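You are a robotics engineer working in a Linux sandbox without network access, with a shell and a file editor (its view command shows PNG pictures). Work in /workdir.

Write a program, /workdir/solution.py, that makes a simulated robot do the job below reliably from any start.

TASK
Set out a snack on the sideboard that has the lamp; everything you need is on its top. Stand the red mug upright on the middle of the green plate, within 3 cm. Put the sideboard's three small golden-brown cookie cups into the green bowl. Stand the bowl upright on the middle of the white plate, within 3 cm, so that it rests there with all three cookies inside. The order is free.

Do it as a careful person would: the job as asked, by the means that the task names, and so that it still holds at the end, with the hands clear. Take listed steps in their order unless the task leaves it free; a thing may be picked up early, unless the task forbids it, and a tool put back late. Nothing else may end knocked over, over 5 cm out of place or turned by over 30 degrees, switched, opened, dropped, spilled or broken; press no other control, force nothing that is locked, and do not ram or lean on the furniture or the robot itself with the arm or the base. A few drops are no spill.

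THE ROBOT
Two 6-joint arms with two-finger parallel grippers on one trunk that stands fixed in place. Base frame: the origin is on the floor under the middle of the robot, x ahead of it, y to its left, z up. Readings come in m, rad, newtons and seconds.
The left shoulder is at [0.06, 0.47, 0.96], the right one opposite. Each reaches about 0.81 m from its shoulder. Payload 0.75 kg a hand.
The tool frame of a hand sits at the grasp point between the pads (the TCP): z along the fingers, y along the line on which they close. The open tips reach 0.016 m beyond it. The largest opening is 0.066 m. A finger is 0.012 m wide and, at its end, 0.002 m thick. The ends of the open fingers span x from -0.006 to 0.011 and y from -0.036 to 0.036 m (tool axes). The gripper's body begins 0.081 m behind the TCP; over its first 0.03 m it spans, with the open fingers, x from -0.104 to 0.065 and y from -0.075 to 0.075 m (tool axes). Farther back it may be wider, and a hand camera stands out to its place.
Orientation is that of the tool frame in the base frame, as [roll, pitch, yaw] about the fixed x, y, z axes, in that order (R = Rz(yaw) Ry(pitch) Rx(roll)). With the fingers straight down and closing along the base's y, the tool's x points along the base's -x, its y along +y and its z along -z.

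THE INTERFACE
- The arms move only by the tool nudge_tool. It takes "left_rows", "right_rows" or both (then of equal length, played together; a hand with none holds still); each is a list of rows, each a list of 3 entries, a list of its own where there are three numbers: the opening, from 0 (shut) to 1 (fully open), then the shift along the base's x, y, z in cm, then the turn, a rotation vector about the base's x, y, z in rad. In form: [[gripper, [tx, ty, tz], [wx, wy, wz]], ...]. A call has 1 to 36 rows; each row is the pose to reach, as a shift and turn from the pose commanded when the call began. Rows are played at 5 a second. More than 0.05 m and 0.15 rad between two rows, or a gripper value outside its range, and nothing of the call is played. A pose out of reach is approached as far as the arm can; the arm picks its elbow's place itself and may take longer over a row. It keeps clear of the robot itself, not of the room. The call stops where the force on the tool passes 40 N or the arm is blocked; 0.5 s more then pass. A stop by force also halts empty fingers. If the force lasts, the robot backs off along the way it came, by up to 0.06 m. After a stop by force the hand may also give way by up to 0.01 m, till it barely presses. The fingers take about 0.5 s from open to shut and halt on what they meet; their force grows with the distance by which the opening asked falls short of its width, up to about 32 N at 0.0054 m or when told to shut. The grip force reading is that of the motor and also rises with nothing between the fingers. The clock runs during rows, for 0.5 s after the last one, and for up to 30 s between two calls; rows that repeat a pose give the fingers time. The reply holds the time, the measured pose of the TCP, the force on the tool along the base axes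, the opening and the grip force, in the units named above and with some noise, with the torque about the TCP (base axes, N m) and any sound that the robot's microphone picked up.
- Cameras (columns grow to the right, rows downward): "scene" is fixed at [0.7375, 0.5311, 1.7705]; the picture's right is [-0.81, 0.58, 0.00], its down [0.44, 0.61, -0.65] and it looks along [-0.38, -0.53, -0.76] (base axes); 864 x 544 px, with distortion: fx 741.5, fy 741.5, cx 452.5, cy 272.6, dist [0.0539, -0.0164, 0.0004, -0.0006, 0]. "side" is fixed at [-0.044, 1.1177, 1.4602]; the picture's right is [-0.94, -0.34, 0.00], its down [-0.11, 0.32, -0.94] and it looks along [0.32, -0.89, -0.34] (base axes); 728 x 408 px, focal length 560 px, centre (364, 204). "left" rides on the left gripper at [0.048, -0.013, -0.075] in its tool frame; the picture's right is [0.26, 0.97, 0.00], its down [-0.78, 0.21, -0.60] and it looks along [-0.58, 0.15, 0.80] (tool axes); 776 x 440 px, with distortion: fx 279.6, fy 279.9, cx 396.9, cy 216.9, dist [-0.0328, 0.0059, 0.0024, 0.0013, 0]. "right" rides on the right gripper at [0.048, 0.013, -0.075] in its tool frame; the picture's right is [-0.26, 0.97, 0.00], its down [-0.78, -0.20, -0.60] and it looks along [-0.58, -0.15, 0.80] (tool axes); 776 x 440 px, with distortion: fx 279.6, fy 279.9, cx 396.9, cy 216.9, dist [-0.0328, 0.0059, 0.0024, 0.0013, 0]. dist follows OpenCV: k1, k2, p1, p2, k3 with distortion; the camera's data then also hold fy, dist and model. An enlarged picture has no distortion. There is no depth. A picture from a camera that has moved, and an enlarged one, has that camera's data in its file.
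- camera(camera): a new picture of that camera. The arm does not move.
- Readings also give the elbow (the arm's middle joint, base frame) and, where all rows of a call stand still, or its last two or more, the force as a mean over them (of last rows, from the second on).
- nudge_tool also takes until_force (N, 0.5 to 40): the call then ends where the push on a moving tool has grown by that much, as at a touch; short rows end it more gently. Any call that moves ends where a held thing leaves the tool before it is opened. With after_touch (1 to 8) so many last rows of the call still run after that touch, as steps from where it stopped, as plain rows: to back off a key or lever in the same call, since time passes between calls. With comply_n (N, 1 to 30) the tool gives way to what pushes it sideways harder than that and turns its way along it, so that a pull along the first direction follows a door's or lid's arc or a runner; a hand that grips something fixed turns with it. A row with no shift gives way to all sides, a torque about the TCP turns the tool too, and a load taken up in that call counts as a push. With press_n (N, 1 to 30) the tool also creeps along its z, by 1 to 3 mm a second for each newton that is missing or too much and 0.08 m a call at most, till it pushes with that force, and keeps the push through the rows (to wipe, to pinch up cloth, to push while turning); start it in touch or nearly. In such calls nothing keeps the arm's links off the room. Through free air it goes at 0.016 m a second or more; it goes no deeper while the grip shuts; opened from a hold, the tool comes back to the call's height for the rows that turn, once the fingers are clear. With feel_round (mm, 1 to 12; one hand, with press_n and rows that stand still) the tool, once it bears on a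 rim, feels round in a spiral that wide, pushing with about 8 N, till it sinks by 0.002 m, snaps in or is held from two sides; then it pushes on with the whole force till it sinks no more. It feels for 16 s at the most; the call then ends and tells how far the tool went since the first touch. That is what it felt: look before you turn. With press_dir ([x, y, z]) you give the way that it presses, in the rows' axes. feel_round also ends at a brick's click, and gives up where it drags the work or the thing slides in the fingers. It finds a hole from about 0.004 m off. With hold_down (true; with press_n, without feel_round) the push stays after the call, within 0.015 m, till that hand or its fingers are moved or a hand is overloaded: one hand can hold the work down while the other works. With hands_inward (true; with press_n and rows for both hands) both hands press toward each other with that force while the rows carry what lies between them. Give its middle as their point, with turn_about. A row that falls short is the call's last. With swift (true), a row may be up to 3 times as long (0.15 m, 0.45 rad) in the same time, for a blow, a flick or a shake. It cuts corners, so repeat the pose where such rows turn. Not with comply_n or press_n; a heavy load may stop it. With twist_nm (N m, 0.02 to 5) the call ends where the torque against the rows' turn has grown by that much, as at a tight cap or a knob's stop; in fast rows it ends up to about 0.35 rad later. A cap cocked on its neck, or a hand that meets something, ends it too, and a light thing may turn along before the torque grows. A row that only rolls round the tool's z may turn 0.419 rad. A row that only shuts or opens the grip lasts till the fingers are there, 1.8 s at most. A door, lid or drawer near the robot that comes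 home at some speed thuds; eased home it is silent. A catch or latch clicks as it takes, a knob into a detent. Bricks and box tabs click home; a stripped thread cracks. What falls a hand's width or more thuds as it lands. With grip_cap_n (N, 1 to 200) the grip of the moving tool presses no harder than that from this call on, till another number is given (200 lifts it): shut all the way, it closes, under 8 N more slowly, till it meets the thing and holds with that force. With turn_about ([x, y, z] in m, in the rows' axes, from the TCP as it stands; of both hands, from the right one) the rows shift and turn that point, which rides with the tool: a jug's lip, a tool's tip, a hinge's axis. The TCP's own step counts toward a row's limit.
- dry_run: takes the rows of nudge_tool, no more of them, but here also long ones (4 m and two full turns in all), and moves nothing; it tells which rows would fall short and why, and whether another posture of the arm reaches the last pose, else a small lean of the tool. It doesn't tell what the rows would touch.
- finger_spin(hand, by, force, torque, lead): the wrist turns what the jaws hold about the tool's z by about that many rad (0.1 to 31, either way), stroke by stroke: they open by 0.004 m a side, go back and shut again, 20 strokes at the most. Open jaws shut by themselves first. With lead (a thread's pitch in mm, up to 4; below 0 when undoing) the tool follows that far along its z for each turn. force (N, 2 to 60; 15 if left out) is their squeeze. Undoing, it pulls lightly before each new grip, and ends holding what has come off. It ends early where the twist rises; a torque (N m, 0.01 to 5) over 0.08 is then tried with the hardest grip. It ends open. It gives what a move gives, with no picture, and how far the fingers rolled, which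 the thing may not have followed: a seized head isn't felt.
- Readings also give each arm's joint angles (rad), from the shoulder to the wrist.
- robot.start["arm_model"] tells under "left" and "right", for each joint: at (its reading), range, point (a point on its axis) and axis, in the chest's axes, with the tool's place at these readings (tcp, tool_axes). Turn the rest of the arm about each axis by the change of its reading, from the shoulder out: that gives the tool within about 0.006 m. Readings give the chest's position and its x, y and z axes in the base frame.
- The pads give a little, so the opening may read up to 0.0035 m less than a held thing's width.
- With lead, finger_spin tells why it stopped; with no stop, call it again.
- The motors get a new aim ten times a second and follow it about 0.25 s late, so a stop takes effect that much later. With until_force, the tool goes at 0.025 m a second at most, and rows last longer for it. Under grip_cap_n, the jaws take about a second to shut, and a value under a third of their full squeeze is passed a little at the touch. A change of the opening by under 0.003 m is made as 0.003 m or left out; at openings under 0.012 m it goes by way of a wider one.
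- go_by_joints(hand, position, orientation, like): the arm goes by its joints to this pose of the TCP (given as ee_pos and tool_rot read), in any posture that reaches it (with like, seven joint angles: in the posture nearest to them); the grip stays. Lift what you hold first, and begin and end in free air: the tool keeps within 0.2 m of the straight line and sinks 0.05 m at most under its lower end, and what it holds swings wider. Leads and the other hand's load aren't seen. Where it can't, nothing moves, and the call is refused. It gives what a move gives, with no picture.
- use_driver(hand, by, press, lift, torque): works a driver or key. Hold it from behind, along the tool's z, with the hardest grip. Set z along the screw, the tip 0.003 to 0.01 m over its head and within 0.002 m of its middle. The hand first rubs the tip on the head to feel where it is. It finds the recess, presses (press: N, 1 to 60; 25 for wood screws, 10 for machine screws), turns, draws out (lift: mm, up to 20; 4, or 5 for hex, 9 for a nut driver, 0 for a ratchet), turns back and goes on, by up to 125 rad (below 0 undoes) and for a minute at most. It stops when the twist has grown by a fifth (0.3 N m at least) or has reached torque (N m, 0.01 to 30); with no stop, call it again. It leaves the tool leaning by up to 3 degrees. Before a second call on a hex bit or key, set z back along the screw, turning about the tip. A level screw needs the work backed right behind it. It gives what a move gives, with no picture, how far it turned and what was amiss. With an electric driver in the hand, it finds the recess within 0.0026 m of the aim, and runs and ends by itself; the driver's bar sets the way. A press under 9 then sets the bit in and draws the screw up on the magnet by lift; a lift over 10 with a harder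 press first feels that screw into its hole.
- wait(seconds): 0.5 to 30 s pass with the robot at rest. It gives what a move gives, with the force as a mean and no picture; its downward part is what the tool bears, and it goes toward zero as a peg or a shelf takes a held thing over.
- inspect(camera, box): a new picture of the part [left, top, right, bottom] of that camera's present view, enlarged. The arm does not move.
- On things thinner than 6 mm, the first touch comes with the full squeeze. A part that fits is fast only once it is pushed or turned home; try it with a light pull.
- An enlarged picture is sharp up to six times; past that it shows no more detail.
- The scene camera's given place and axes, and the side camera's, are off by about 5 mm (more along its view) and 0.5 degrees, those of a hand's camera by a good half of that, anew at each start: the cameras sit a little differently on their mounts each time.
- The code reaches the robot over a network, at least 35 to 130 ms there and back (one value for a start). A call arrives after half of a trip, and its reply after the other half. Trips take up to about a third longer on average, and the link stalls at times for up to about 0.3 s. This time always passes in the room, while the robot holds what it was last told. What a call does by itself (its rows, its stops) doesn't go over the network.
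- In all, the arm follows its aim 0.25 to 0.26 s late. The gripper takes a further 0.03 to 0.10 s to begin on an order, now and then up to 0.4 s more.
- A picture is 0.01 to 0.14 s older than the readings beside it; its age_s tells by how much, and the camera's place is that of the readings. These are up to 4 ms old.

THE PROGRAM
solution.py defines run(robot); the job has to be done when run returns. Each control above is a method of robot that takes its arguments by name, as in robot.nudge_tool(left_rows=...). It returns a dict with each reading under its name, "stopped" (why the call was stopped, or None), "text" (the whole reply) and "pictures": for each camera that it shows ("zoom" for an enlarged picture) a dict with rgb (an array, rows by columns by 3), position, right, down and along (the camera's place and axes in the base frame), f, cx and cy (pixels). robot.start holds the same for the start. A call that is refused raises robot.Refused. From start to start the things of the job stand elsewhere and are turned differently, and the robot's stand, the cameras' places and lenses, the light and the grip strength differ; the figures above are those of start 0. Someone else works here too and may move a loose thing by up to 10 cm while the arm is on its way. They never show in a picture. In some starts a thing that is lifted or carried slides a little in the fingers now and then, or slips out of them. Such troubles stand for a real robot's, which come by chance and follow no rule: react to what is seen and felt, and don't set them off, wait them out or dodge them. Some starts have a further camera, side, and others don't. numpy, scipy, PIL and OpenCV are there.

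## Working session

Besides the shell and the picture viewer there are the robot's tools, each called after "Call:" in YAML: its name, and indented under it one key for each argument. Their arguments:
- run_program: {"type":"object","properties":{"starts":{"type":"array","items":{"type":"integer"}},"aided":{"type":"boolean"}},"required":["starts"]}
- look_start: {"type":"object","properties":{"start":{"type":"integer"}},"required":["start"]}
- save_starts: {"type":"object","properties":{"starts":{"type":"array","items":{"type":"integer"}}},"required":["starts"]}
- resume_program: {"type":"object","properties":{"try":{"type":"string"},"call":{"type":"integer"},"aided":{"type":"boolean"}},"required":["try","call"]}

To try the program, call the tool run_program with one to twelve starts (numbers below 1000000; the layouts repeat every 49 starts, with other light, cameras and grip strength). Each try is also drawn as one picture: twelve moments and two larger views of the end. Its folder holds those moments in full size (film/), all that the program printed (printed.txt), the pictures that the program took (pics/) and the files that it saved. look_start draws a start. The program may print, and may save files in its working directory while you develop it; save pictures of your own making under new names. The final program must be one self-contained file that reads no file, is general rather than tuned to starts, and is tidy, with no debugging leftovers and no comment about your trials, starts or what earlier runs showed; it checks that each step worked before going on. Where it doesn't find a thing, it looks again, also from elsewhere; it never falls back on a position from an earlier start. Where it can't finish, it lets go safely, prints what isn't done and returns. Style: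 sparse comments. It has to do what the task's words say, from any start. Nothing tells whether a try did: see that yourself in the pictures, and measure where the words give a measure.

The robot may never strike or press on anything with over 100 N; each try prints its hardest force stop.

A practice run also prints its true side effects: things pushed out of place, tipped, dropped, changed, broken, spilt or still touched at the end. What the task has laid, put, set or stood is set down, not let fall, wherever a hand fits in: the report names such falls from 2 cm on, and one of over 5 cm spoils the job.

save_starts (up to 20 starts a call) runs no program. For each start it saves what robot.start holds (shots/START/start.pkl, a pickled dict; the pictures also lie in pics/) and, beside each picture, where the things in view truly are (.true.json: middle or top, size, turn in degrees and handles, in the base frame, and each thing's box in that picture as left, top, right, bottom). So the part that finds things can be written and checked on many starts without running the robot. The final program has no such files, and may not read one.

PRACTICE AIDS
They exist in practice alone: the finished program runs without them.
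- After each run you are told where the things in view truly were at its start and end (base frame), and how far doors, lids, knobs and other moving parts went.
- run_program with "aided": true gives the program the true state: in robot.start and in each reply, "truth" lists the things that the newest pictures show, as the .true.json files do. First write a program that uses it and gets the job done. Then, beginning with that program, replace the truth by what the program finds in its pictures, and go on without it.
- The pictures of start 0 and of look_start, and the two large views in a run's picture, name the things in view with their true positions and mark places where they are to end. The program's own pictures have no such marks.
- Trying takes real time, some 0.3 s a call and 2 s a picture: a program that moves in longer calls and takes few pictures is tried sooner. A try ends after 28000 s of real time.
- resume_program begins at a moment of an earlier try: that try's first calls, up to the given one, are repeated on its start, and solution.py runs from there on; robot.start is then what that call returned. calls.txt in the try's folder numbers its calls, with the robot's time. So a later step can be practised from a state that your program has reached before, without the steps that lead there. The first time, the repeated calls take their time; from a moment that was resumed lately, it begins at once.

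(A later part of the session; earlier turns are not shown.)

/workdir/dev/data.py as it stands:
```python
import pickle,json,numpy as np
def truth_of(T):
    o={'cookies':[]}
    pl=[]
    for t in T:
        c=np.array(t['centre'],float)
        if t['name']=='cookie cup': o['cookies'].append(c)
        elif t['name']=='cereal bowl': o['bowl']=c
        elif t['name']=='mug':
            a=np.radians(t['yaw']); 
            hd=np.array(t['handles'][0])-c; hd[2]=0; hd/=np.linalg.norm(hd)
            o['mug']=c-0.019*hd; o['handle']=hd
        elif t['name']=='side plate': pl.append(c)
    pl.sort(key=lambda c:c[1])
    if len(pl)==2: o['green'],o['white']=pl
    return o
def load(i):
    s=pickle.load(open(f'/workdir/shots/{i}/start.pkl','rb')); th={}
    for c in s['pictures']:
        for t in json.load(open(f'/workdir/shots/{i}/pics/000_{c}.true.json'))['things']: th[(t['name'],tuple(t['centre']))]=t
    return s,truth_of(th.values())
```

```bash
cd /workdir; mkdir -p src; cat > src/a_head.py <<'E'
"""Sets out the snack: cookie cups into the bowl, the bowl onto the white plate, the mug onto the green one."""
import cv2
import numpy as np
from scipy.ndimage import maximum_filter
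from scipy.optimize import least_squares
from scipy.spatial.transform import Rotation

UP = np.array([0.0, 0.0, 1.0])
TOP = 0.9  # height of the sideboard
AREA = np.array([[0.24, -0.42], [0.80, 0.58]])  # the part of the top that is searched
PLATE_FLOOR = 0.006
COOKIE_RADIUS = 0.023

# kind: radius of the edge that is seen, its height, the picture feature that falls across it, outer radius
RIMS = {
    "green": (0.0985, 0.019, "green", 0.100),
    "white": (0.0985, 0.020, "pale", 0.100),
    "bowl": (0.0725, 0.068, "pale", 0.075),
    "mug": (0.0358, 0.094, "light", 0.039),
    "cookie": (0.0228, 0.032, "light", 0.024),
}
EDGE_STEP = {"green": 0.25, "pale": 0.55, "light": 0.45, "finger": 0.5, "foreign": 0.5}

# A finger in tool axes, y counted outward from its pad: the outline near its tip, and its two bulky parts.
FINGER_OUTLINE = np.array([[0.0148, 0.0241, -0.0355], [0.0051, 0, 0.0155], [-0.0041, 0, 0.0155], [-0.0090, 0.004, -0.045]])
FINGER_PARTS = (
    np.array([[0.006, 0, 0.016], [-0.005, 0, 0.016], [0.016, 0.025, -0.037], [0.018, 0.003, -0.04],
              [-0.012, 0.003, -0.066], [0.0, 0.028, -0.066]]),
    np.array([[0.016, 0.025, -0.037], [0.018, 0.003, -0.04], [0.027, 0.003, -0.05], [0.027, 0.029, -0.05],
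              [0.027, 0.003, -0.06], [0.027, 0.029, -0.06], [0.012, 0.003, -0.076], [0.012, 0.03, -0.076]]),
)


def unit(v):
    return v / np.maximum(np.linalg.norm(v, axis=-1, keepdims=True), 1e-9)


def heading(angle):
    angle = np.asarray(angle, float)
    return np.stack([np.cos(angle), np.sin(angle), 0 * angle], -1)


def bearing(v):
    return np.arctan2(v[1], v[0])


def wrap(angle):
    return (angle + np.pi) % (2 * np.pi) - np.pi


def turn(rotvec):
    return Rotation.from_rotvec(rotvec).as_matrix()


def apart(a, b):
    return np.linalg.norm((np.asarray(a) - np.asarray(b))[..., :2], axis=-1)


def at_height(p, z):
    return np.array([p[0], p[1], z])


def spokes(n):
    return heading(np.arange(n) * 2 * np.pi / n)


def on_finger(points, side, gap):
    return (points + [0, gap / 2, 0]) * [1, side, 1]
E
cat > src/b_see.py <<'E'


# ---------------------------------------------------------------- seeing

class View:
    """One picture with its camera; what the robot's own body hides reads as NaN."""

    def __init__(self, picture, shift=0.0):
        self.origin = np.asarray(picture["position"], float) + shift
        self.axes = np.array([picture["right"], picture["down"], picture["along"]], float)
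        self.focal = np.array([picture["f"], picture.get("fy", picture["f"])])
        self.centre = np.array([picture["cx"], picture["cy"]])
        self.dist = picture.get("dist")
        self.rgb = cv2.GaussianBlur(np.asarray(picture["rgb"], np.float32), (0, 0), 0.7)
        self.hidden = np.zeros(self.rgb.shape[:2], np.uint8)
        self.maps = {}

    def project(self, points):
        q = (points - self.origin) @ self.axes.T
        xy = q[..., :2] / np.maximum(q[..., 2:], 1e-3)
        if self.dist is not None:
            k1, k2, p1, p2, k3 = self.dist
            x, y = np.clip(xy[..., 0], -2, 2), np.clip(xy[..., 1], -2, 2)
            r2 = np.minimum(x * x + y * y, 4.0)
            xy = xy * (1 + r2 * (k1 + r2 * (k2 + r2 * k3)))[..., None] + np.stack(
                [2 * p1 * x * y + p2 * (r2 + 2 * x * x), p1 * (r2 + 2 * y * y) + 2 * p2 * x * y], -1)
        return np.clip(xy * self.focal + self.centre, -9000, 9000)

    def pixels(self, length, point):
        return length * self.focal[0] / max((point - self.origin) @ self.axes[2], 0.03)

    def hide_hull(self, points):
        hull = cv2.convexHull(self.project(points).astype(np.int32))
        cv2.fillConvexPoly(self.hidden, hull, 1)
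        cv2.polylines(self.hidden, [hull], True, 1, 7)
        self.maps.clear()

    def hide_balls(self, centres, radius):
        for centre in centres:
            if (centre - self.origin) @ self.axes[2] > 0.1:
                u, v = self.project(centre).astype(int)
                cv2.circle(self.hidden, (int(u), int(v)), int(self.pixels(radius, centre)), 1, -1)
        self.maps.clear()

    def feature(self, name):
        if name not in self.maps:
            r, g, b = cv2.split(self.rgb)
            grey = (g + 6) / (r + 12)
            if name == "pale":
                value = np.log(b + 25)
            elif name == "light":
                value = np.log(g + 25)
            elif name == "green":
                value = (g - r) / (g + r + 12)
            elif name == "red":
                value = np.log(np.maximum(r - 1.5 * g, 0) + 25)
            elif name == "gold":
                value = np.clip((g - b) / (g + 25) / 0.3, 0, 1) * ramp(grey, 0.4, 0.5) * ramp(grey, 1.15, 1.0)
            elif name == "foreign":
                value = ramp(grey, 0.35, 0.6)
            else:
                value = ramp(grey, 0.4, 0.58) * ramp(grey, 1.2, 1.05) * ramp(g, 140, 100)
            self.maps[name] = np.where(self.hidden, np.nan, value).astype(np.float32)
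        return self.maps[name]

    def read_pixels(self, name, uv):
        flat = uv.reshape(-1, 2).astype(np.float32)
        padded = np.concatenate([flat, np.zeros((-len(flat) % 1024, 2), np.float32)]).reshape(-1, 1024, 2)
        values = cv2.remap(self.feature(name), padded, None, cv2.INTER_LINEAR, borderValue=np.nan)
        return values.ravel()[:len(flat)].reshape(uv.shape[:-1])

    def read(self, name, points):
        return self.read_pixels(name, self.project(points))

    def contrast(self, name, inner, outer, least_seen=0.5):
        """Share of the point pairs (last axis) across which the feature falls."""
        fall = np.clip((self.read(name, inner) - self.read(name, outer)) / EDGE_STEP[name], -0.5, 1)
        return mean_seen(fall, least_seen)


def ramp(value, zero, one):
    return np.clip((value - zero) / (one - zero), 0, 1)


def mean_seen(values, least_seen=0.01):
    seen = np.isfinite(values).sum(-1)
    return np.nansum(values, -1) / np.maximum(seen, least_seen * values.shape[-1])


def grid(low, high, step, z):
    x, y = np.meshgrid(np.arange(low[0], high[0], step), np.arange(low[1], high[1], step), indexing="ij")
    return np.stack([x, y, np.full_like(x, z)], -1)


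def peaks(score, cells, least, most=6):
    found = np.argwhere((score == maximum_filter(score, 7)) & (score > least))
    found = sorted(map(tuple, found), key=lambda i: -score[i])[:most]
    return [(float(score[i]), cells[i]) for i in found]


def fit_edges(view, name, model, start, spread, reach):
    """Fits model(x) -> (edge points, tangents, points inside) to edges; gives x and the share of edge confirmed."""
    x = np.array(start, float)
    for width in (reach, max(reach / 2, 3), max(reach / 4, 3), 3):
        points, tangents, inside = model(x)
        uv = view.project(points)
        normal = unit(view.project(points + 0.001 * tangents) - uv)[:, ::-1] * [1, -1]
        normal *= np.sign(np.sum(normal * (uv - view.project(inside)), 1))[:, None]
        steps = np.arange(-width - 2, width + 2.01, 0.5)
        profile = view.read_pixels(name, uv[:, None] + steps[:, None] * normal[:, None])
        fall = (profile[:, :-8] - profile[:, 8:]) / EDGE_STEP[name]
        offsets = steps[4:-4]
        seen = np.isfinite(fall[:, len(offsets) // 2])
        fall = np.nan_to_num(fall)
        best = np.argmax(fall * (1 - 0.4 * (offsets / width) ** 2), 1)
        good = fall[np.arange(len(best)), best] > 0.4
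        if good.sum() < 8:
            return x, 0.0
        edge = (uv + offsets[best][:, None] * normal)[good]

        def misfit(y):
            return np.sum((view.project(model(y)[0][good]) - edge) * normal[good], 1)

        def residuals(y):
            error = misfit(y)
            soft = max(1.0, width / 4)
            return np.r_[0.4 * np.sign(error) * np.sqrt(np.log1p((error / soft) ** 2)), (y - start) / spread]

        x = least_squares(residuals, x, x_scale=spread, max_nfev=25).x
    return x, float(np.sum(np.abs(misfit(x)) < 2.0) / max(seen.sum(), 0.35 * len(seen)))


class Thing:
    """A round thing by its rim: middle, axis and how surely it was seen."""

    def __init__(self, kind, rim, axis=UP, trust=1.0):
        self.kind, self.rim, self.axis, self.trust = kind, np.array(rim, float), np.array(axis, float), trust
        self.radius = RIMS[kind][3]

    @property
    def foot(self):
        return self.rim - RIMS[self.kind][1] * self.axis

    @property
    def tilt(self):
        return np.arccos(np.clip(self.axis[2], -1, 1))

    def shifted(self, shift):
        return Thing(self.kind, self.rim + shift, self.axis, self.trust)


def fit_rim(view, guess, reach=0.008, lift=0.004, tilt=0.01):
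    """Refines a thing on its rim; lift and tilt tell how far its height and axis may be off."""
    radius, _, name, _ = RIMS[guess.kind]
    out = spokes(48 if guess.kind == "cookie" else 96)
    along = np.cross(UP, out)

    def model(x):
        frame = turn([x[3], x[4], 0]).T
        return x[:3] + radius * out @ frame, along @ frame, x[:3]

    start = np.r_[guess.rim, unit(np.cross(UP, guess.axis))[:2] * guess.tilt]
    spread = np.array([0.05, 0.05, lift, tilt, tilt])
    x, trust = fit_edges(view, name, model, start, spread, np.clip(view.pixels(reach, guess.rim), 4, 40))
    return Thing(guess.kind, x[:3], turn([x[3], x[4], 0]) @ UP, trust)


def looks_like(view, thing):
    """Whether the colours round a rim are those of its kind."""
    out = spokes(24)
    toward = heading(bearing(view.origin - thing.rim) + np.linspace(-0.9, 0.9, 9))
    inside = thing.rim + 0.88 * RIMS[thing.kind][0] * out
    tint = mean_seen(view.read("green", inside))
    if thing.kind == "green":
        return tint > -0.02 and np.nanmedian(np.abs(np.diff(view.read("light", inside)), dtype=float).tolist() + [0]) < 0.15
    if thing.kind == "cookie":
        return -0.42 < tint < 0.05
    if not -0.3 < tint < 0.08:
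        return False
    if thing.kind == "mug":
        wall = thing.rim + 0.039 * toward - 0.006 * UP
        return not np.isfinite(view.read("green", wall)).any() or mean_seen(view.read("green", wall)) < -0.3
    return True


def find_rims(view, kind, box=AREA, floor=TOP, least=0.3):
    """Upright things of one kind within a box, the clearest first."""
    radius, height, name, _ = RIMS[kind]
    cells = grid(box[0], box[1], 0.003 if kind == "cookie" else 0.004, floor + height)
    out = spokes(20 if kind == "cookie" else 32)
    rings = cells[..., None, :]
    score = view.contrast(name, rings + (radius - 0.004) * out, rings + (radius + 0.004) * out)
    if kind == "cookie":
        hollow = view.contrast(name, rings + 0.018 * out, rings + 0.006 * out)
        score = np.minimum(0.6 * score + 0.4 * hollow, 2 * np.minimum(score, hollow))
    things = [Thing(kind, cell, UP, value) for value, cell in peaks(score, cells, least)]
    return [thing for thing in things if looks_like(view, thing)]


def mount_error(view, position, frame, gap):
    """Where a hand's camera truly sits against its reading (tool axes), from the fingers' outlines."""
    points, tangents, inside = [], [], []
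    for side in (-1, 1):
        corners = on_finger(FINGER_OUTLINE, side, gap)
        for a, b, shares in ((1, 0, np.linspace(0.06, 0.8, 14)), (1, 2, np.linspace(0.25, 0.75, 5)),
                             (2, 3, np.linspace(0.06, 0.9, 14))):
            points.append(corners[a] + shares[:, None] * (corners[b] - corners[a]))
            tangents.append(np.tile(unit(corners[b] - corners[a]), (len(shares), 1)))
            inside.append(np.tile(corners.mean(0), (len(shares), 1)))
    points, tangents, inside = (np.concatenate(part) @ frame.T for part in (points, tangents, inside))
    points, inside = points + position, inside + position
    across = unit(np.cross(tangents, points - view.origin))
    across *= np.sign(np.sum(across * (inside - points), 1))[:, None]
    span = np.arange(-0.014, 0.0141, 0.0014)
    shifts = np.stack(np.meshgrid(span, span, span), -1).reshape(-1, 1, 3) @ frame.T
    score = view.contrast("finger", points - shifts + 0.0012 * across, points - shifts - 0.0012 * across)
    shift, trust = fit_edges(view, "finger", lambda x: (points - x, tangents, inside - x),
                             shifts[np.argmax(score), 0], np.full(3, 0.01), 5)
    return frame.T @ shift, trust
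E
cat > dev/lib.py <<'E'
import sys,glob,warnings
warnings.simplefilter('ignore')
src=''.join(open(f).read() for f in sorted(glob.glob('/workdir/src/*.py')))
exec(compile(src,'sol','exec'),globals())
from data import load,truth_of
np.set_printoptions(precision=1,suppress=True,linewidth=220)
def pose(r,h): return np.array(r[h+'_ee_pos']), Rotation.from_euler('xyz',r[h+'_tool_rot']).as_matrix()
def draw(im,view,t,col=(255,255,0)):
    out=spokes(60)@turn(unit(np.cross(UP,t.axis))*t.tilt).T
    uv=view.project(t.rim+RIMS[t.kind][0]*out)
    cv2.polylines(im,[(uv*16).astype(np.int32)],True,col,1,cv2.LINE_AA,4)
def tile(ims,cols,out='/workdir/dev/t.png',w=580):
    ims=[cv2.resize(i,(w,int(w*i.shape[0]/i.shape[1])),interpolation=cv2.INTER_AREA) for i in ims]
    H=max(i.shape[0] for i in ims); ims=[np.pad(i,((0,H-i.shape[0]),(0,0),(0,0))) for i in ims]
    while len(ims)%cols: ims.append(ims[0]*0)
    cv2.imwrite(out,np.vstack([np.hstack(ims[i:i+cols]) for i in range(0,len(ims),cols)]))
E
cat > dev/t_scene.py <<'E'
from lib import *
import time
for i in range(40):
    s,T=load(i); v=View(s['pictures']['scene']); t0=time.time(); o=f'{i:2d}'
    for k in ('green','white','bowl','mug'):
        F=find_rims(v,k,least=0.2)
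        if not F: o+=f' | {k} NONE'; continue
        f=fit_rim(v,F[0]); 
        o+=f' | {k[0]} {F[0].trust:.2f}/{F[1].trust if len(F)>1 else 0:.2f} {f.trust:.2f} {(f.rim-T[k])[0]*1000:3.0f} {(f.rim-T[k])[1]*1000:3.0f} {(f.foot[2]-TOP)*1000:2.0f}'
    F=find_rims(v,'cookie',least=0.2)
    o+=' | c '+' '.join(f'{f.trust:.2f}({min(apart(f.rim,c) for c in T["cookies"])*1000:.0f})' for f in F[:4])
    print(o)
print(time.time()-t0)
E
cd dev; python3 t_scene.py
```

```text
 0 | g 0.98/0.25 1.00   5  -6  7 | w 1.00/0.42 1.00   3  -7  7 | b 0.89/0.48 0.99   4  -6  6 | m 0.57/0.52 0.55  54 169 -1 | c 1.00(10) 1.00(10) 0.99(11) 0.60(439)
 1 | g 0.99/0.00 1.00   2   4  4 | w 1.00/0.41 1.00   1   4  5 | b 0.90/0.48 1.00  -0   5  4 | m 0.58/0.58 0.56  75 187  0 | c 1.00(3) 1.00(2) 0.99(4) 0.63(232)
 2 | g 0.86/0.00 0.99 -10  -9  4 | w 0.92/0.41 1.00 -13  -5  3 | b 0.67/0.37 0.89 -12  -6  2 | m 0.46/0.46 0.53  -6  -7  1 | c 0.89(17) 0.82(20) 0.59(16) 0.51(350)
 3 | g 0.99/0.00 1.00  -4  -1  4 | w 1.00/1.00 1.00  -5  -3  4 | b 0.95/0.44 0.99  -1  -2  5 | m 0.63/0.50 0.65  48  -4 -0 | c 0.99(8) 0.99(11) 0.99(6) 0.56(413)
 4 | g 0.70/0.00 0.71  17   3  4 | w 0.61/0.40 0.71  12   1  5 | b 0.68/0.36 0.67  15   3  4 | m 0.56/0.52 0.64 -20 490 -1 | c 0.93(21) 0.93(24) 0.90(16) 0.58(71)
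 5 | g 1.00/0.00 1.00  -1  11  7 | w 0.99/0.40 1.00  -2  12  5 | b 0.88/0.39 1.00  -1  12  4 | m 0.60/0.56 0.60  98 399  1 | c 0.99(23) 0.86(17) 0.79(19) 0.63(376)
 6 | g 0.99/0.40 1.00  -1  16  3 | w 1.00/1.00 1.00  -2  15  4 | b 0.87/0.51 0.85   0  12  3 | m 0.55/0.53 0.51  -6 648  0 | c 0.99(12) 0.99(12) 0.97(12) 0.66(371)
 7 | g 0.99/0.00 1.00   7   5  6 | w 1.00/1.00 1.01   7   3  6 | b 1.00/0.36 1.00   9   5  6 | m 0.56/0.54 0.52  38 238  0 | c 1.00(5) 1.00(6) 1.00(8) 1.00(7)
 8 | g 1.00/0.00 1.00   1  -1  4 | w 1.00/0.44 1.00   2  -3  4 | b 0.85/0.37 0.88   6  -2  4 | m 0.52/0.00 0.64 -61 568  1 | c 0.95(3) 0.84(7) 0.69(3) 0.55(328)
 9 | g 0.84/0.00 0.84  -0  -9  4 | w 0.99/0.35 0.80  -2  -5  5 | b 0.80/0.43 0.80  -4  -4  4 | m 0.58/0.55 0.65 -18 -113 -0 | c 1.00(7) 1.00(3) 0.99(8) 0.71(133)
10 | g 1.00/0.00 1.00  -4   4  4 | w 1.00/1.00 1.00  -4   1  4 | b 0.99/0.35 1.00  -2   4  5 | m 0.55/0.51 0.58  -3  -2  2 | c 1.00(2) 0.97(6) 0.96(6) 0.61(148)
11 | g 0.69/0.00 0.78   8  -2  3 | w 0.47/0.43 0.49 -123 -32 -0 | b 0.91/0.37 1.00   4   1  7 | m 0.75/0.57 0.64  10  -1  3 | c 0.94(8) 0.89(14) 0.84(8) 0.54(420)
12 | g 0.74/0.00 0.75  -1  -2  6 | w 0.69/0.44 0.66  -4   1  5 | b 0.48/0.37 0.70  -6   4  4 | m 0.64/0.54 0.78 102 364  1 | c 0.90(19) 0.89(20) 0.80(18) 0.67(377)
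13 | g 0.99/0.00 0.97 -15 -16  1 | w 0.83/0.40 0.85 -15 -19  2 | b 0.95/0.37 0.99 -13 -18  2 | mug NONE | c 0.93(23) 0.93(21) 0.81(23) 0.55(315)
14 | g 0.96/0.00 1.00  -5  -2  6 | w 0.97/0.42 1.00  -6  -1  8 | b 0.85/0.46 0.96  -5  -4  6 | m 0.54/0.52 0.51 -36 197 -0 | c 1.00(10) 1.00(11) 1.00(10) 0.69(375)
15 | g 0.98/0.00 1.00   2  -2  7 | w 0.96/0.36 1.00   0  -0  5 | b 0.83/0.35 0.96   1  -1  4 | m 0.48/0.00 0.51  97 345 -0 | c 0.78(4) 0.72(7) 0.64(5) 0.59(362)
16 | g 0.99/0.00 1.00  -4 -13  5 | w 1.00/0.37 1.00  -4 -13  4 | b 0.83/0.37 0.90  -2 -11  3 | m 0.60/0.00 0.52  62  94 -0 | c 1.00(11) 1.00(13) 0.97(11) 0.58(180)
17 | g 0.98/0.00 1.00  -3 -15  7 | w 1.00/0.40 1.00  -1 -15  4 | b 0.88/0.37 1.00  -1 -11  5 | m 0.47/0.44 0.69  62 652 -0 | c 0.99(12) 0.97(6) 0.86(9) 0.61(370)
18 | g 0.98/0.65 1.00  -3  -2  9 | w 0.86/0.40 1.00  -2  -2  8 | b 0.95/0.38 0.99  -0  -2  8 | m 0.52/0.47 0.51   5   7  2 | c 0.85(14) 0.83(9) 0.59(10) 0.57(341)
19 | g 0.69/0.00 0.72   5 -24  7 | w 0.88/0.36 0.92   2 -17 10 | b 0.82/0.35 0.79   0 -18  6 | m 0.57/0.54 0.54  -2 -42  1 | c 1.00(16) 0.98(22) 0.96(20) 0.61(279)
20 | g 1.00/0.00 1.00   7 -10  6 | w 1.00/0.41 1.00   7 -10  4 | b 0.91/0.39 1.00   8 -10  4 | m 0.55/0.50 0.65 -104 -31  0 | c 0.98(8) 0.96(11) 0.70(16) 0.62(23)
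21 | g 0.89/0.00 1.00  14  -4  5 | w 0.87/0.38 0.93  13  -0  6 | b 0.88/0.36 0.67  11   1  4 | m 0.59/0.00 0.65 332 504 -0 | c 1.00(9) 1.00(10) 1.00(12) 0.55(159)
22 | g 1.00/1.00 1.00  -5 -11  2 | w 1.00/1.00 1.00  -7 -15  1 | b 0.98/0.40 1.00  -3 -19  3 | m 0.58/0.52 0.58 -61 -163 -0 | c 0.96(21) 0.87(29) 0.84(16) 0.66(78)
23 | g 0.98/0.00 1.00   4   2  7 | w 0.98/0.33 1.00   3   5  4 | b 0.87/0.38 0.96   3   3  4 | m 0.45/0.00 0.62  27 665 -1 | c 0.80(9) 0.71(14) 0.65(9) 0.55(332)
24 | g 0.92/0.00 1.00   1  -4  5 | w 1.00/0.43 1.00  -0  -3  6 | b 0.85/0.40 0.93   3  -6  3 | m 0.58/0.55 0.53 373 569 -0 | c 1.00(8) 0.99(7) 0.96(10) 0.59(292)
25 | g 0.95/0.00 1.00   7   1  6 | w 0.96/0.35 1.00   6   3  4 | b 0.84/0.38 1.00   7   1  5 | m 0.66/0.62 0.73 -37 500 -1 | c 0.90(13) 0.85(9) 0.81(12) 0.61(95)
26 | g 0.91/0.00 1.00 -11   1  8 | w 0.98/0.37 1.00 -12   3  6 | b 0.92/0.36 0.98 -12   4  6 | m 0.52/0.46 0.68 -18 413 -0 | c 0.97(18) 0.83(26) 0.83(19) 0.62(370)
27 | g 1.00/0.00 1.00  -5 -12  8 | w 1.00/0.40 1.00  -5 -11  6 | b 0.81/0.37 0.96  -4  -7  5 | m 0.57/0.54 0.57  84 105 -1 | c 0.99(6) 0.97(7) 0.94(7) 0.65(348)
28 | g 0.98/0.00 1.00  -8  -0  5 | w 1.00/0.32 1.00  -7  -1  6 | b 0.98/0.44 1.00  -6   2  6 | m 0.55/0.50 0.49 -143  97  0 | c 1.00(8) 1.00(5) 1.00(7) 1.00(7)
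29 | g 0.93/0.00 1.00   4   1  7 | w 1.00/0.37 1.00   2   3  8 | b 0.90/0.45 1.00   2   2  7 | m 0.65/0.57 0.56 -40 517  1 | c 1.00(4) 1.00(1) 1.00(2) 0.95(4)
30 | g 0.99/0.00 1.00   7  -4  5 | w 1.00/0.41 1.00   5  -5  5 | b 0.92/0.38 0.97   8  -7  5 | m 0.56/0.53 0.50  51 215  0 | c 1.00(10) 1.00(12) 1.00(10) 0.99(9)
31 | g 1.00/0.00 1.00   2 -11  6 | w 0.99/0.40 1.00   1 -11  2 | b 0.77/0.39 0.95   1 -11  4 | mug NONE | c 0.98(6) 0.96(12) 0.61(336) 0.59(364)
32 | g 1.00/0.00 1.00  -5  -2  7 | w 1.00/0.41 1.00  -6  -0  5 | b 0.93/0.37 0.97  -5  -1  5 | m 0.48/0.46 0.69   7 667 -0 | c 0.98(9) 0.97(8) 0.97(13) 0.60(347)
33 | g 0.91/0.00 1.00   3   8  7 | w 0.99/0.48 1.00   3   9  8 | b 0.73/0.44 0.78   4   6  5 | m 0.58/0.54 0.58   3  -4  2 | c 0.99(5) 0.99(7) 0.98(2) 0.61(341)
34 | g 0.98/0.00 1.00 -10  16  4 | w 1.00/1.00 1.00 -10  12  5 | b 0.95/0.38 1.00  -8  14  6 | m 0.59/0.52 0.73  -6  12  1 | c 1.00(15) 0.95(15) 0.94(12) 0.58(36)
35 | g 0.88/0.00 1.00   9  -8  8 | w 1.00/0.39 1.00   8  -7  5 | b 0.93/0.42 0.99   8  -7  5 | m 0.52/0.50 0.68 142 416  0 | c 0.97(6) 0.90(8) 0.85(9) 0.62(389)
36 | g 0.95/0.00 1.00   5   6  8 | w 0.83/0.36 1.00   3   9  5 | b 0.59/0.37 0.81   3   8  4 | m 0.48/0.46 0.64   7 359 -0 | c 0.91(13) 0.82(17) 0.58(13) 0.57(360)
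37 | g 0.95/0.00 1.00   1   3  7 | w 1.00/0.49 1.00   3   2  7 | b 0.96/0.35 1.00   4   7  6 | m 0.62/0.58 0.70 142 -14  0 | c 1.00(7) 1.00(9) 1.00(11) 1.00(4)
38 | g 0.98/0.00 1.00  -8   3  3 | w 0.77/0.35 0.80 -10   1  4 | b 0.95/0.41 1.00  -7   0  5 | m 0.71/0.00 0.53  -7   1  2 | c 0.95(8) 0.93(5) 0.93(6) 0.52(388)
39 | g 0.99/0.00 1.00   3 -11  4 | w 1.00/0.35 1.00   4 -12  2 | b 0.86/0.36 0.88   5 -10  3 | mug NONE | c 0.97(9) 0.94(14) 0.86(10) 0.62(146)
5.901672840118408
```

```bash
cd /workdir; python3 - <<'E'
s=open('src/a_head.py').read()
s=s.replace('"mug": (0.0358, 0.094, "light", 0.039)','"mug": (0.0358, 0.094, "grey", 0.039)')
s=s.replace('"foreign": 0.5}','"grey": 0.25, "red": 0.4}')
open('src/a_head.py','w').write(s)
s=open('src/b_see.py').read()
s=s.replace('''            elif name == "foreign":
                value = ramp(grey, 0.35, 0.6)
''','''            elif name == "grey":
                value = np.minimum(grey, 0.8)
''')
s=s.replace('''def peaks(score, cells, least, most=6):
    found = np.argwhere((score == maximum_filter(score, 7)) & (score > least))
    found = sorted(map(tuple, found), key=lambda i: -score[i])[:most]
    return [(float(score[i]), cells[i]) for i in found]
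''','''def peaks(score, cells, least, most=8, spacing=0.025):
    smooth = cv2.GaussianBlur(score.astype(np.float32), (0, 0), 0.8)
    for _ in range(most):
        i = np.unravel_index(np.argmax(smooth), smooth.shape)
        if score[i] < least or smooth[i] < 0:
            return
        yield float(score[i]), cells[i]
        smooth[apart(cells, cells[i]) < spacing] = -1
''')
s=s.replace('''    if kind == "cookie":
        hollow''','''    if kind == "mug":
        toward = heading(bearing(view.origin - cells.mean((0, 1))) + np.linspace(-1, 1, 7))
        wall = np.concatenate([0.039 * toward - depth * UP for depth in (0.008, 0.025)])
        score = view.contrast(name, rings + 0.031 * out, rings + 0.0385 * out)
        score *= mean_seen(ramp(view.read("green", rings + wall), -0.25, -0.45), 0.5)
        score *= mean_seen(ramp(view.read("grey", rings + 0.02 * out[::3]), 0.35, 0.5), 0.5)
    if kind == "cookie":
        hollow''')
a=s.index('    if not -0.3 < tint < 0.08:'); b=s.index('def find_rims')
s=s[:a]+'    return -0.3 < tint < 0.08\n\n\n'+s[b:]
s=s.replace("    toward = heading(bearing(view.origin - thing.rim) + np.linspace(-0.9, 0.9, 9))\n","")
s=s.replace("lift=0.004, tilt=0.01","lift=0.0005, tilt=0.003")
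open('src/b_see.py','w').write(s)
s=open('src/a_head.py').read().replace("from scipy.ndimage import maximum_filter\n","")
open('src/a_head.py','w').write(s)
E
cd dev; cat > t_mug.py <<'E'
from lib import *
o=[]
for i in range(40):
    s,T=load(i); v=View(s['pictures']['scene'])
    F=find_rims(v,'mug',least=0.15)
    if not F: o.append(f'{i} NONE'); continue
    f=fit_rim(v,F[0]); b=fit_rim(v,find_rims(v,'bowl')[0]); e=(f.rim-T['mug'])-(b.rim-T['bowl'])
    o.append(f'{i}: {F[0].trust:.2f}/{F[1].trust if len(F)>1 else 0:.2f} {f.trust:.2f} {e[0]*1000:3.0f} {e[1]*1000:3.0f}')
for i in range(0,40,5): print(' | '.join(o[i:i+5]))
ims=[];E=[]
for i in range(40):
    s,T=load(i)
    for h in ('left','right'):
        v=View(s['pictures'][h]); p,R=pose(s,h); gap=s[h+'_finger_gap']
        e,tr=mount_error(v,p,R,gap); E.append(np.r_[e*1000,tr*100])
        if tr<0.9 or i in (13,14):
            im=s['pictures'][h]['rgb'][:,:,::-1].copy(); v=View(s['pictures'][h],R@e)
            for side in (-1,1):
                cv2.polylines(im,[v.project(p+on_finger(FINGER_OUTLINE,side,gap)@R.T).astype(np.int32)],False,(255,255,0),1)
                for part in FINGER_PARTS: v.hide_hull(p+on_finger(part,side,gap)@R.T)
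            im[v.hidden>0,0]=np.minimum(im[v.hidden>0,0],180)+70
            cv2.putText(im,f'{i}{h} {tr:.2f} {e*1000}',(5,25),0,0.8,(0,255,255),2); ims.append(im)
E=np.array(E); print(E.mean(0),E.std(0),np.sort(E[:,3])[:30]); print(E[0::2].mean(0),E[1::2].mean(0))
tile(ims[:12],3)
E
python3 t_mug.py
```

```text
0: 0.43/0.33 0.55   5  -6 | 1: 0.48/0.31 0.62   2  -4 | 2: 0.28/0.27 0.60 385 304 | 3: 0.50/0.45 0.59  -0   1 | 4: 0.51/0.34 0.51  -1  -8
5: 0.37/0.39 0.32  89  91 | 6: 0.56/0.30 0.67   3  -2 | 7: 0.40/0.41 0.56   1   2 | 8: 0.48/0.38 0.49  -2  -2 | 9: 0.44/0.28 0.54   4 -10
10: 0.51/0.29 0.65   1  -2 | 11: 0.55/0.27 0.69  -1  -3 | 12: 0.38/0.34 0.42  84  64 | 13: 0.43/0.39 0.60  -0   0 | 14: 0.49/0.36 0.58   3  -2
15: 0.41/0.28 0.56   5   0 | 16: 0.44/0.39 0.55   1  -3 | 17: 0.39/0.35 0.52   0  -2 | 18: 0.49/0.24 0.42   2  -3 | 19: 0.47/0.34 0.61   1 -10
20: 0.43/0.32 0.54  -0  -3 | 21: 0.45/0.25 0.73   5  -9 | 22: 0.42/0.30 0.60   5   2 | 23: 0.41/0.25 0.39  55  71 | 24: 0.40/0.28 0.69   2  -6
25: 0.25/0.22 0.41  54 111 | 26: 0.32/0.30 0.35  41  85 | 27: 0.40/0.32 0.59 418 314 | 28: 0.53/0.23 0.66  -0  -3 | 29: 0.46/0.38 0.54   5  -5
30: 0.59/0.26 0.58   3   1 | 31: 0.34/0.34 0.31  80 102 | 32: 0.39/0.35 0.52   4  -4 | 33: 0.58/0.31 0.60  -0  -5 | 34: 0.56/0.40 0.71   3  -1
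35: 0.40/0.36 0.53   3  -3 | 36: 0.42/0.22 0.44 130  79 | 37: 0.50/0.35 0.65  69 -17 | 38: 0.56/0.28 0.64   1   0 | 39: 0.43/0.34 0.62   1   4
[-3.5 -0.  -2.1 59. ] [3.2 2.5 5.7 9.5] [27.3 39.4 39.4 40.9 42.4 43.9 45.5 47.  47.  47.  48.5 48.5 48.5 50.  50.  50.  50.  51.5 51.5 51.5 51.5 53.  53.  53.  53.  53.  53.  56.1 56.1 57.6]
[-3.7 -0.3 -1.4 66.1] [-3.4  0.3 -2.9 52. ]
```

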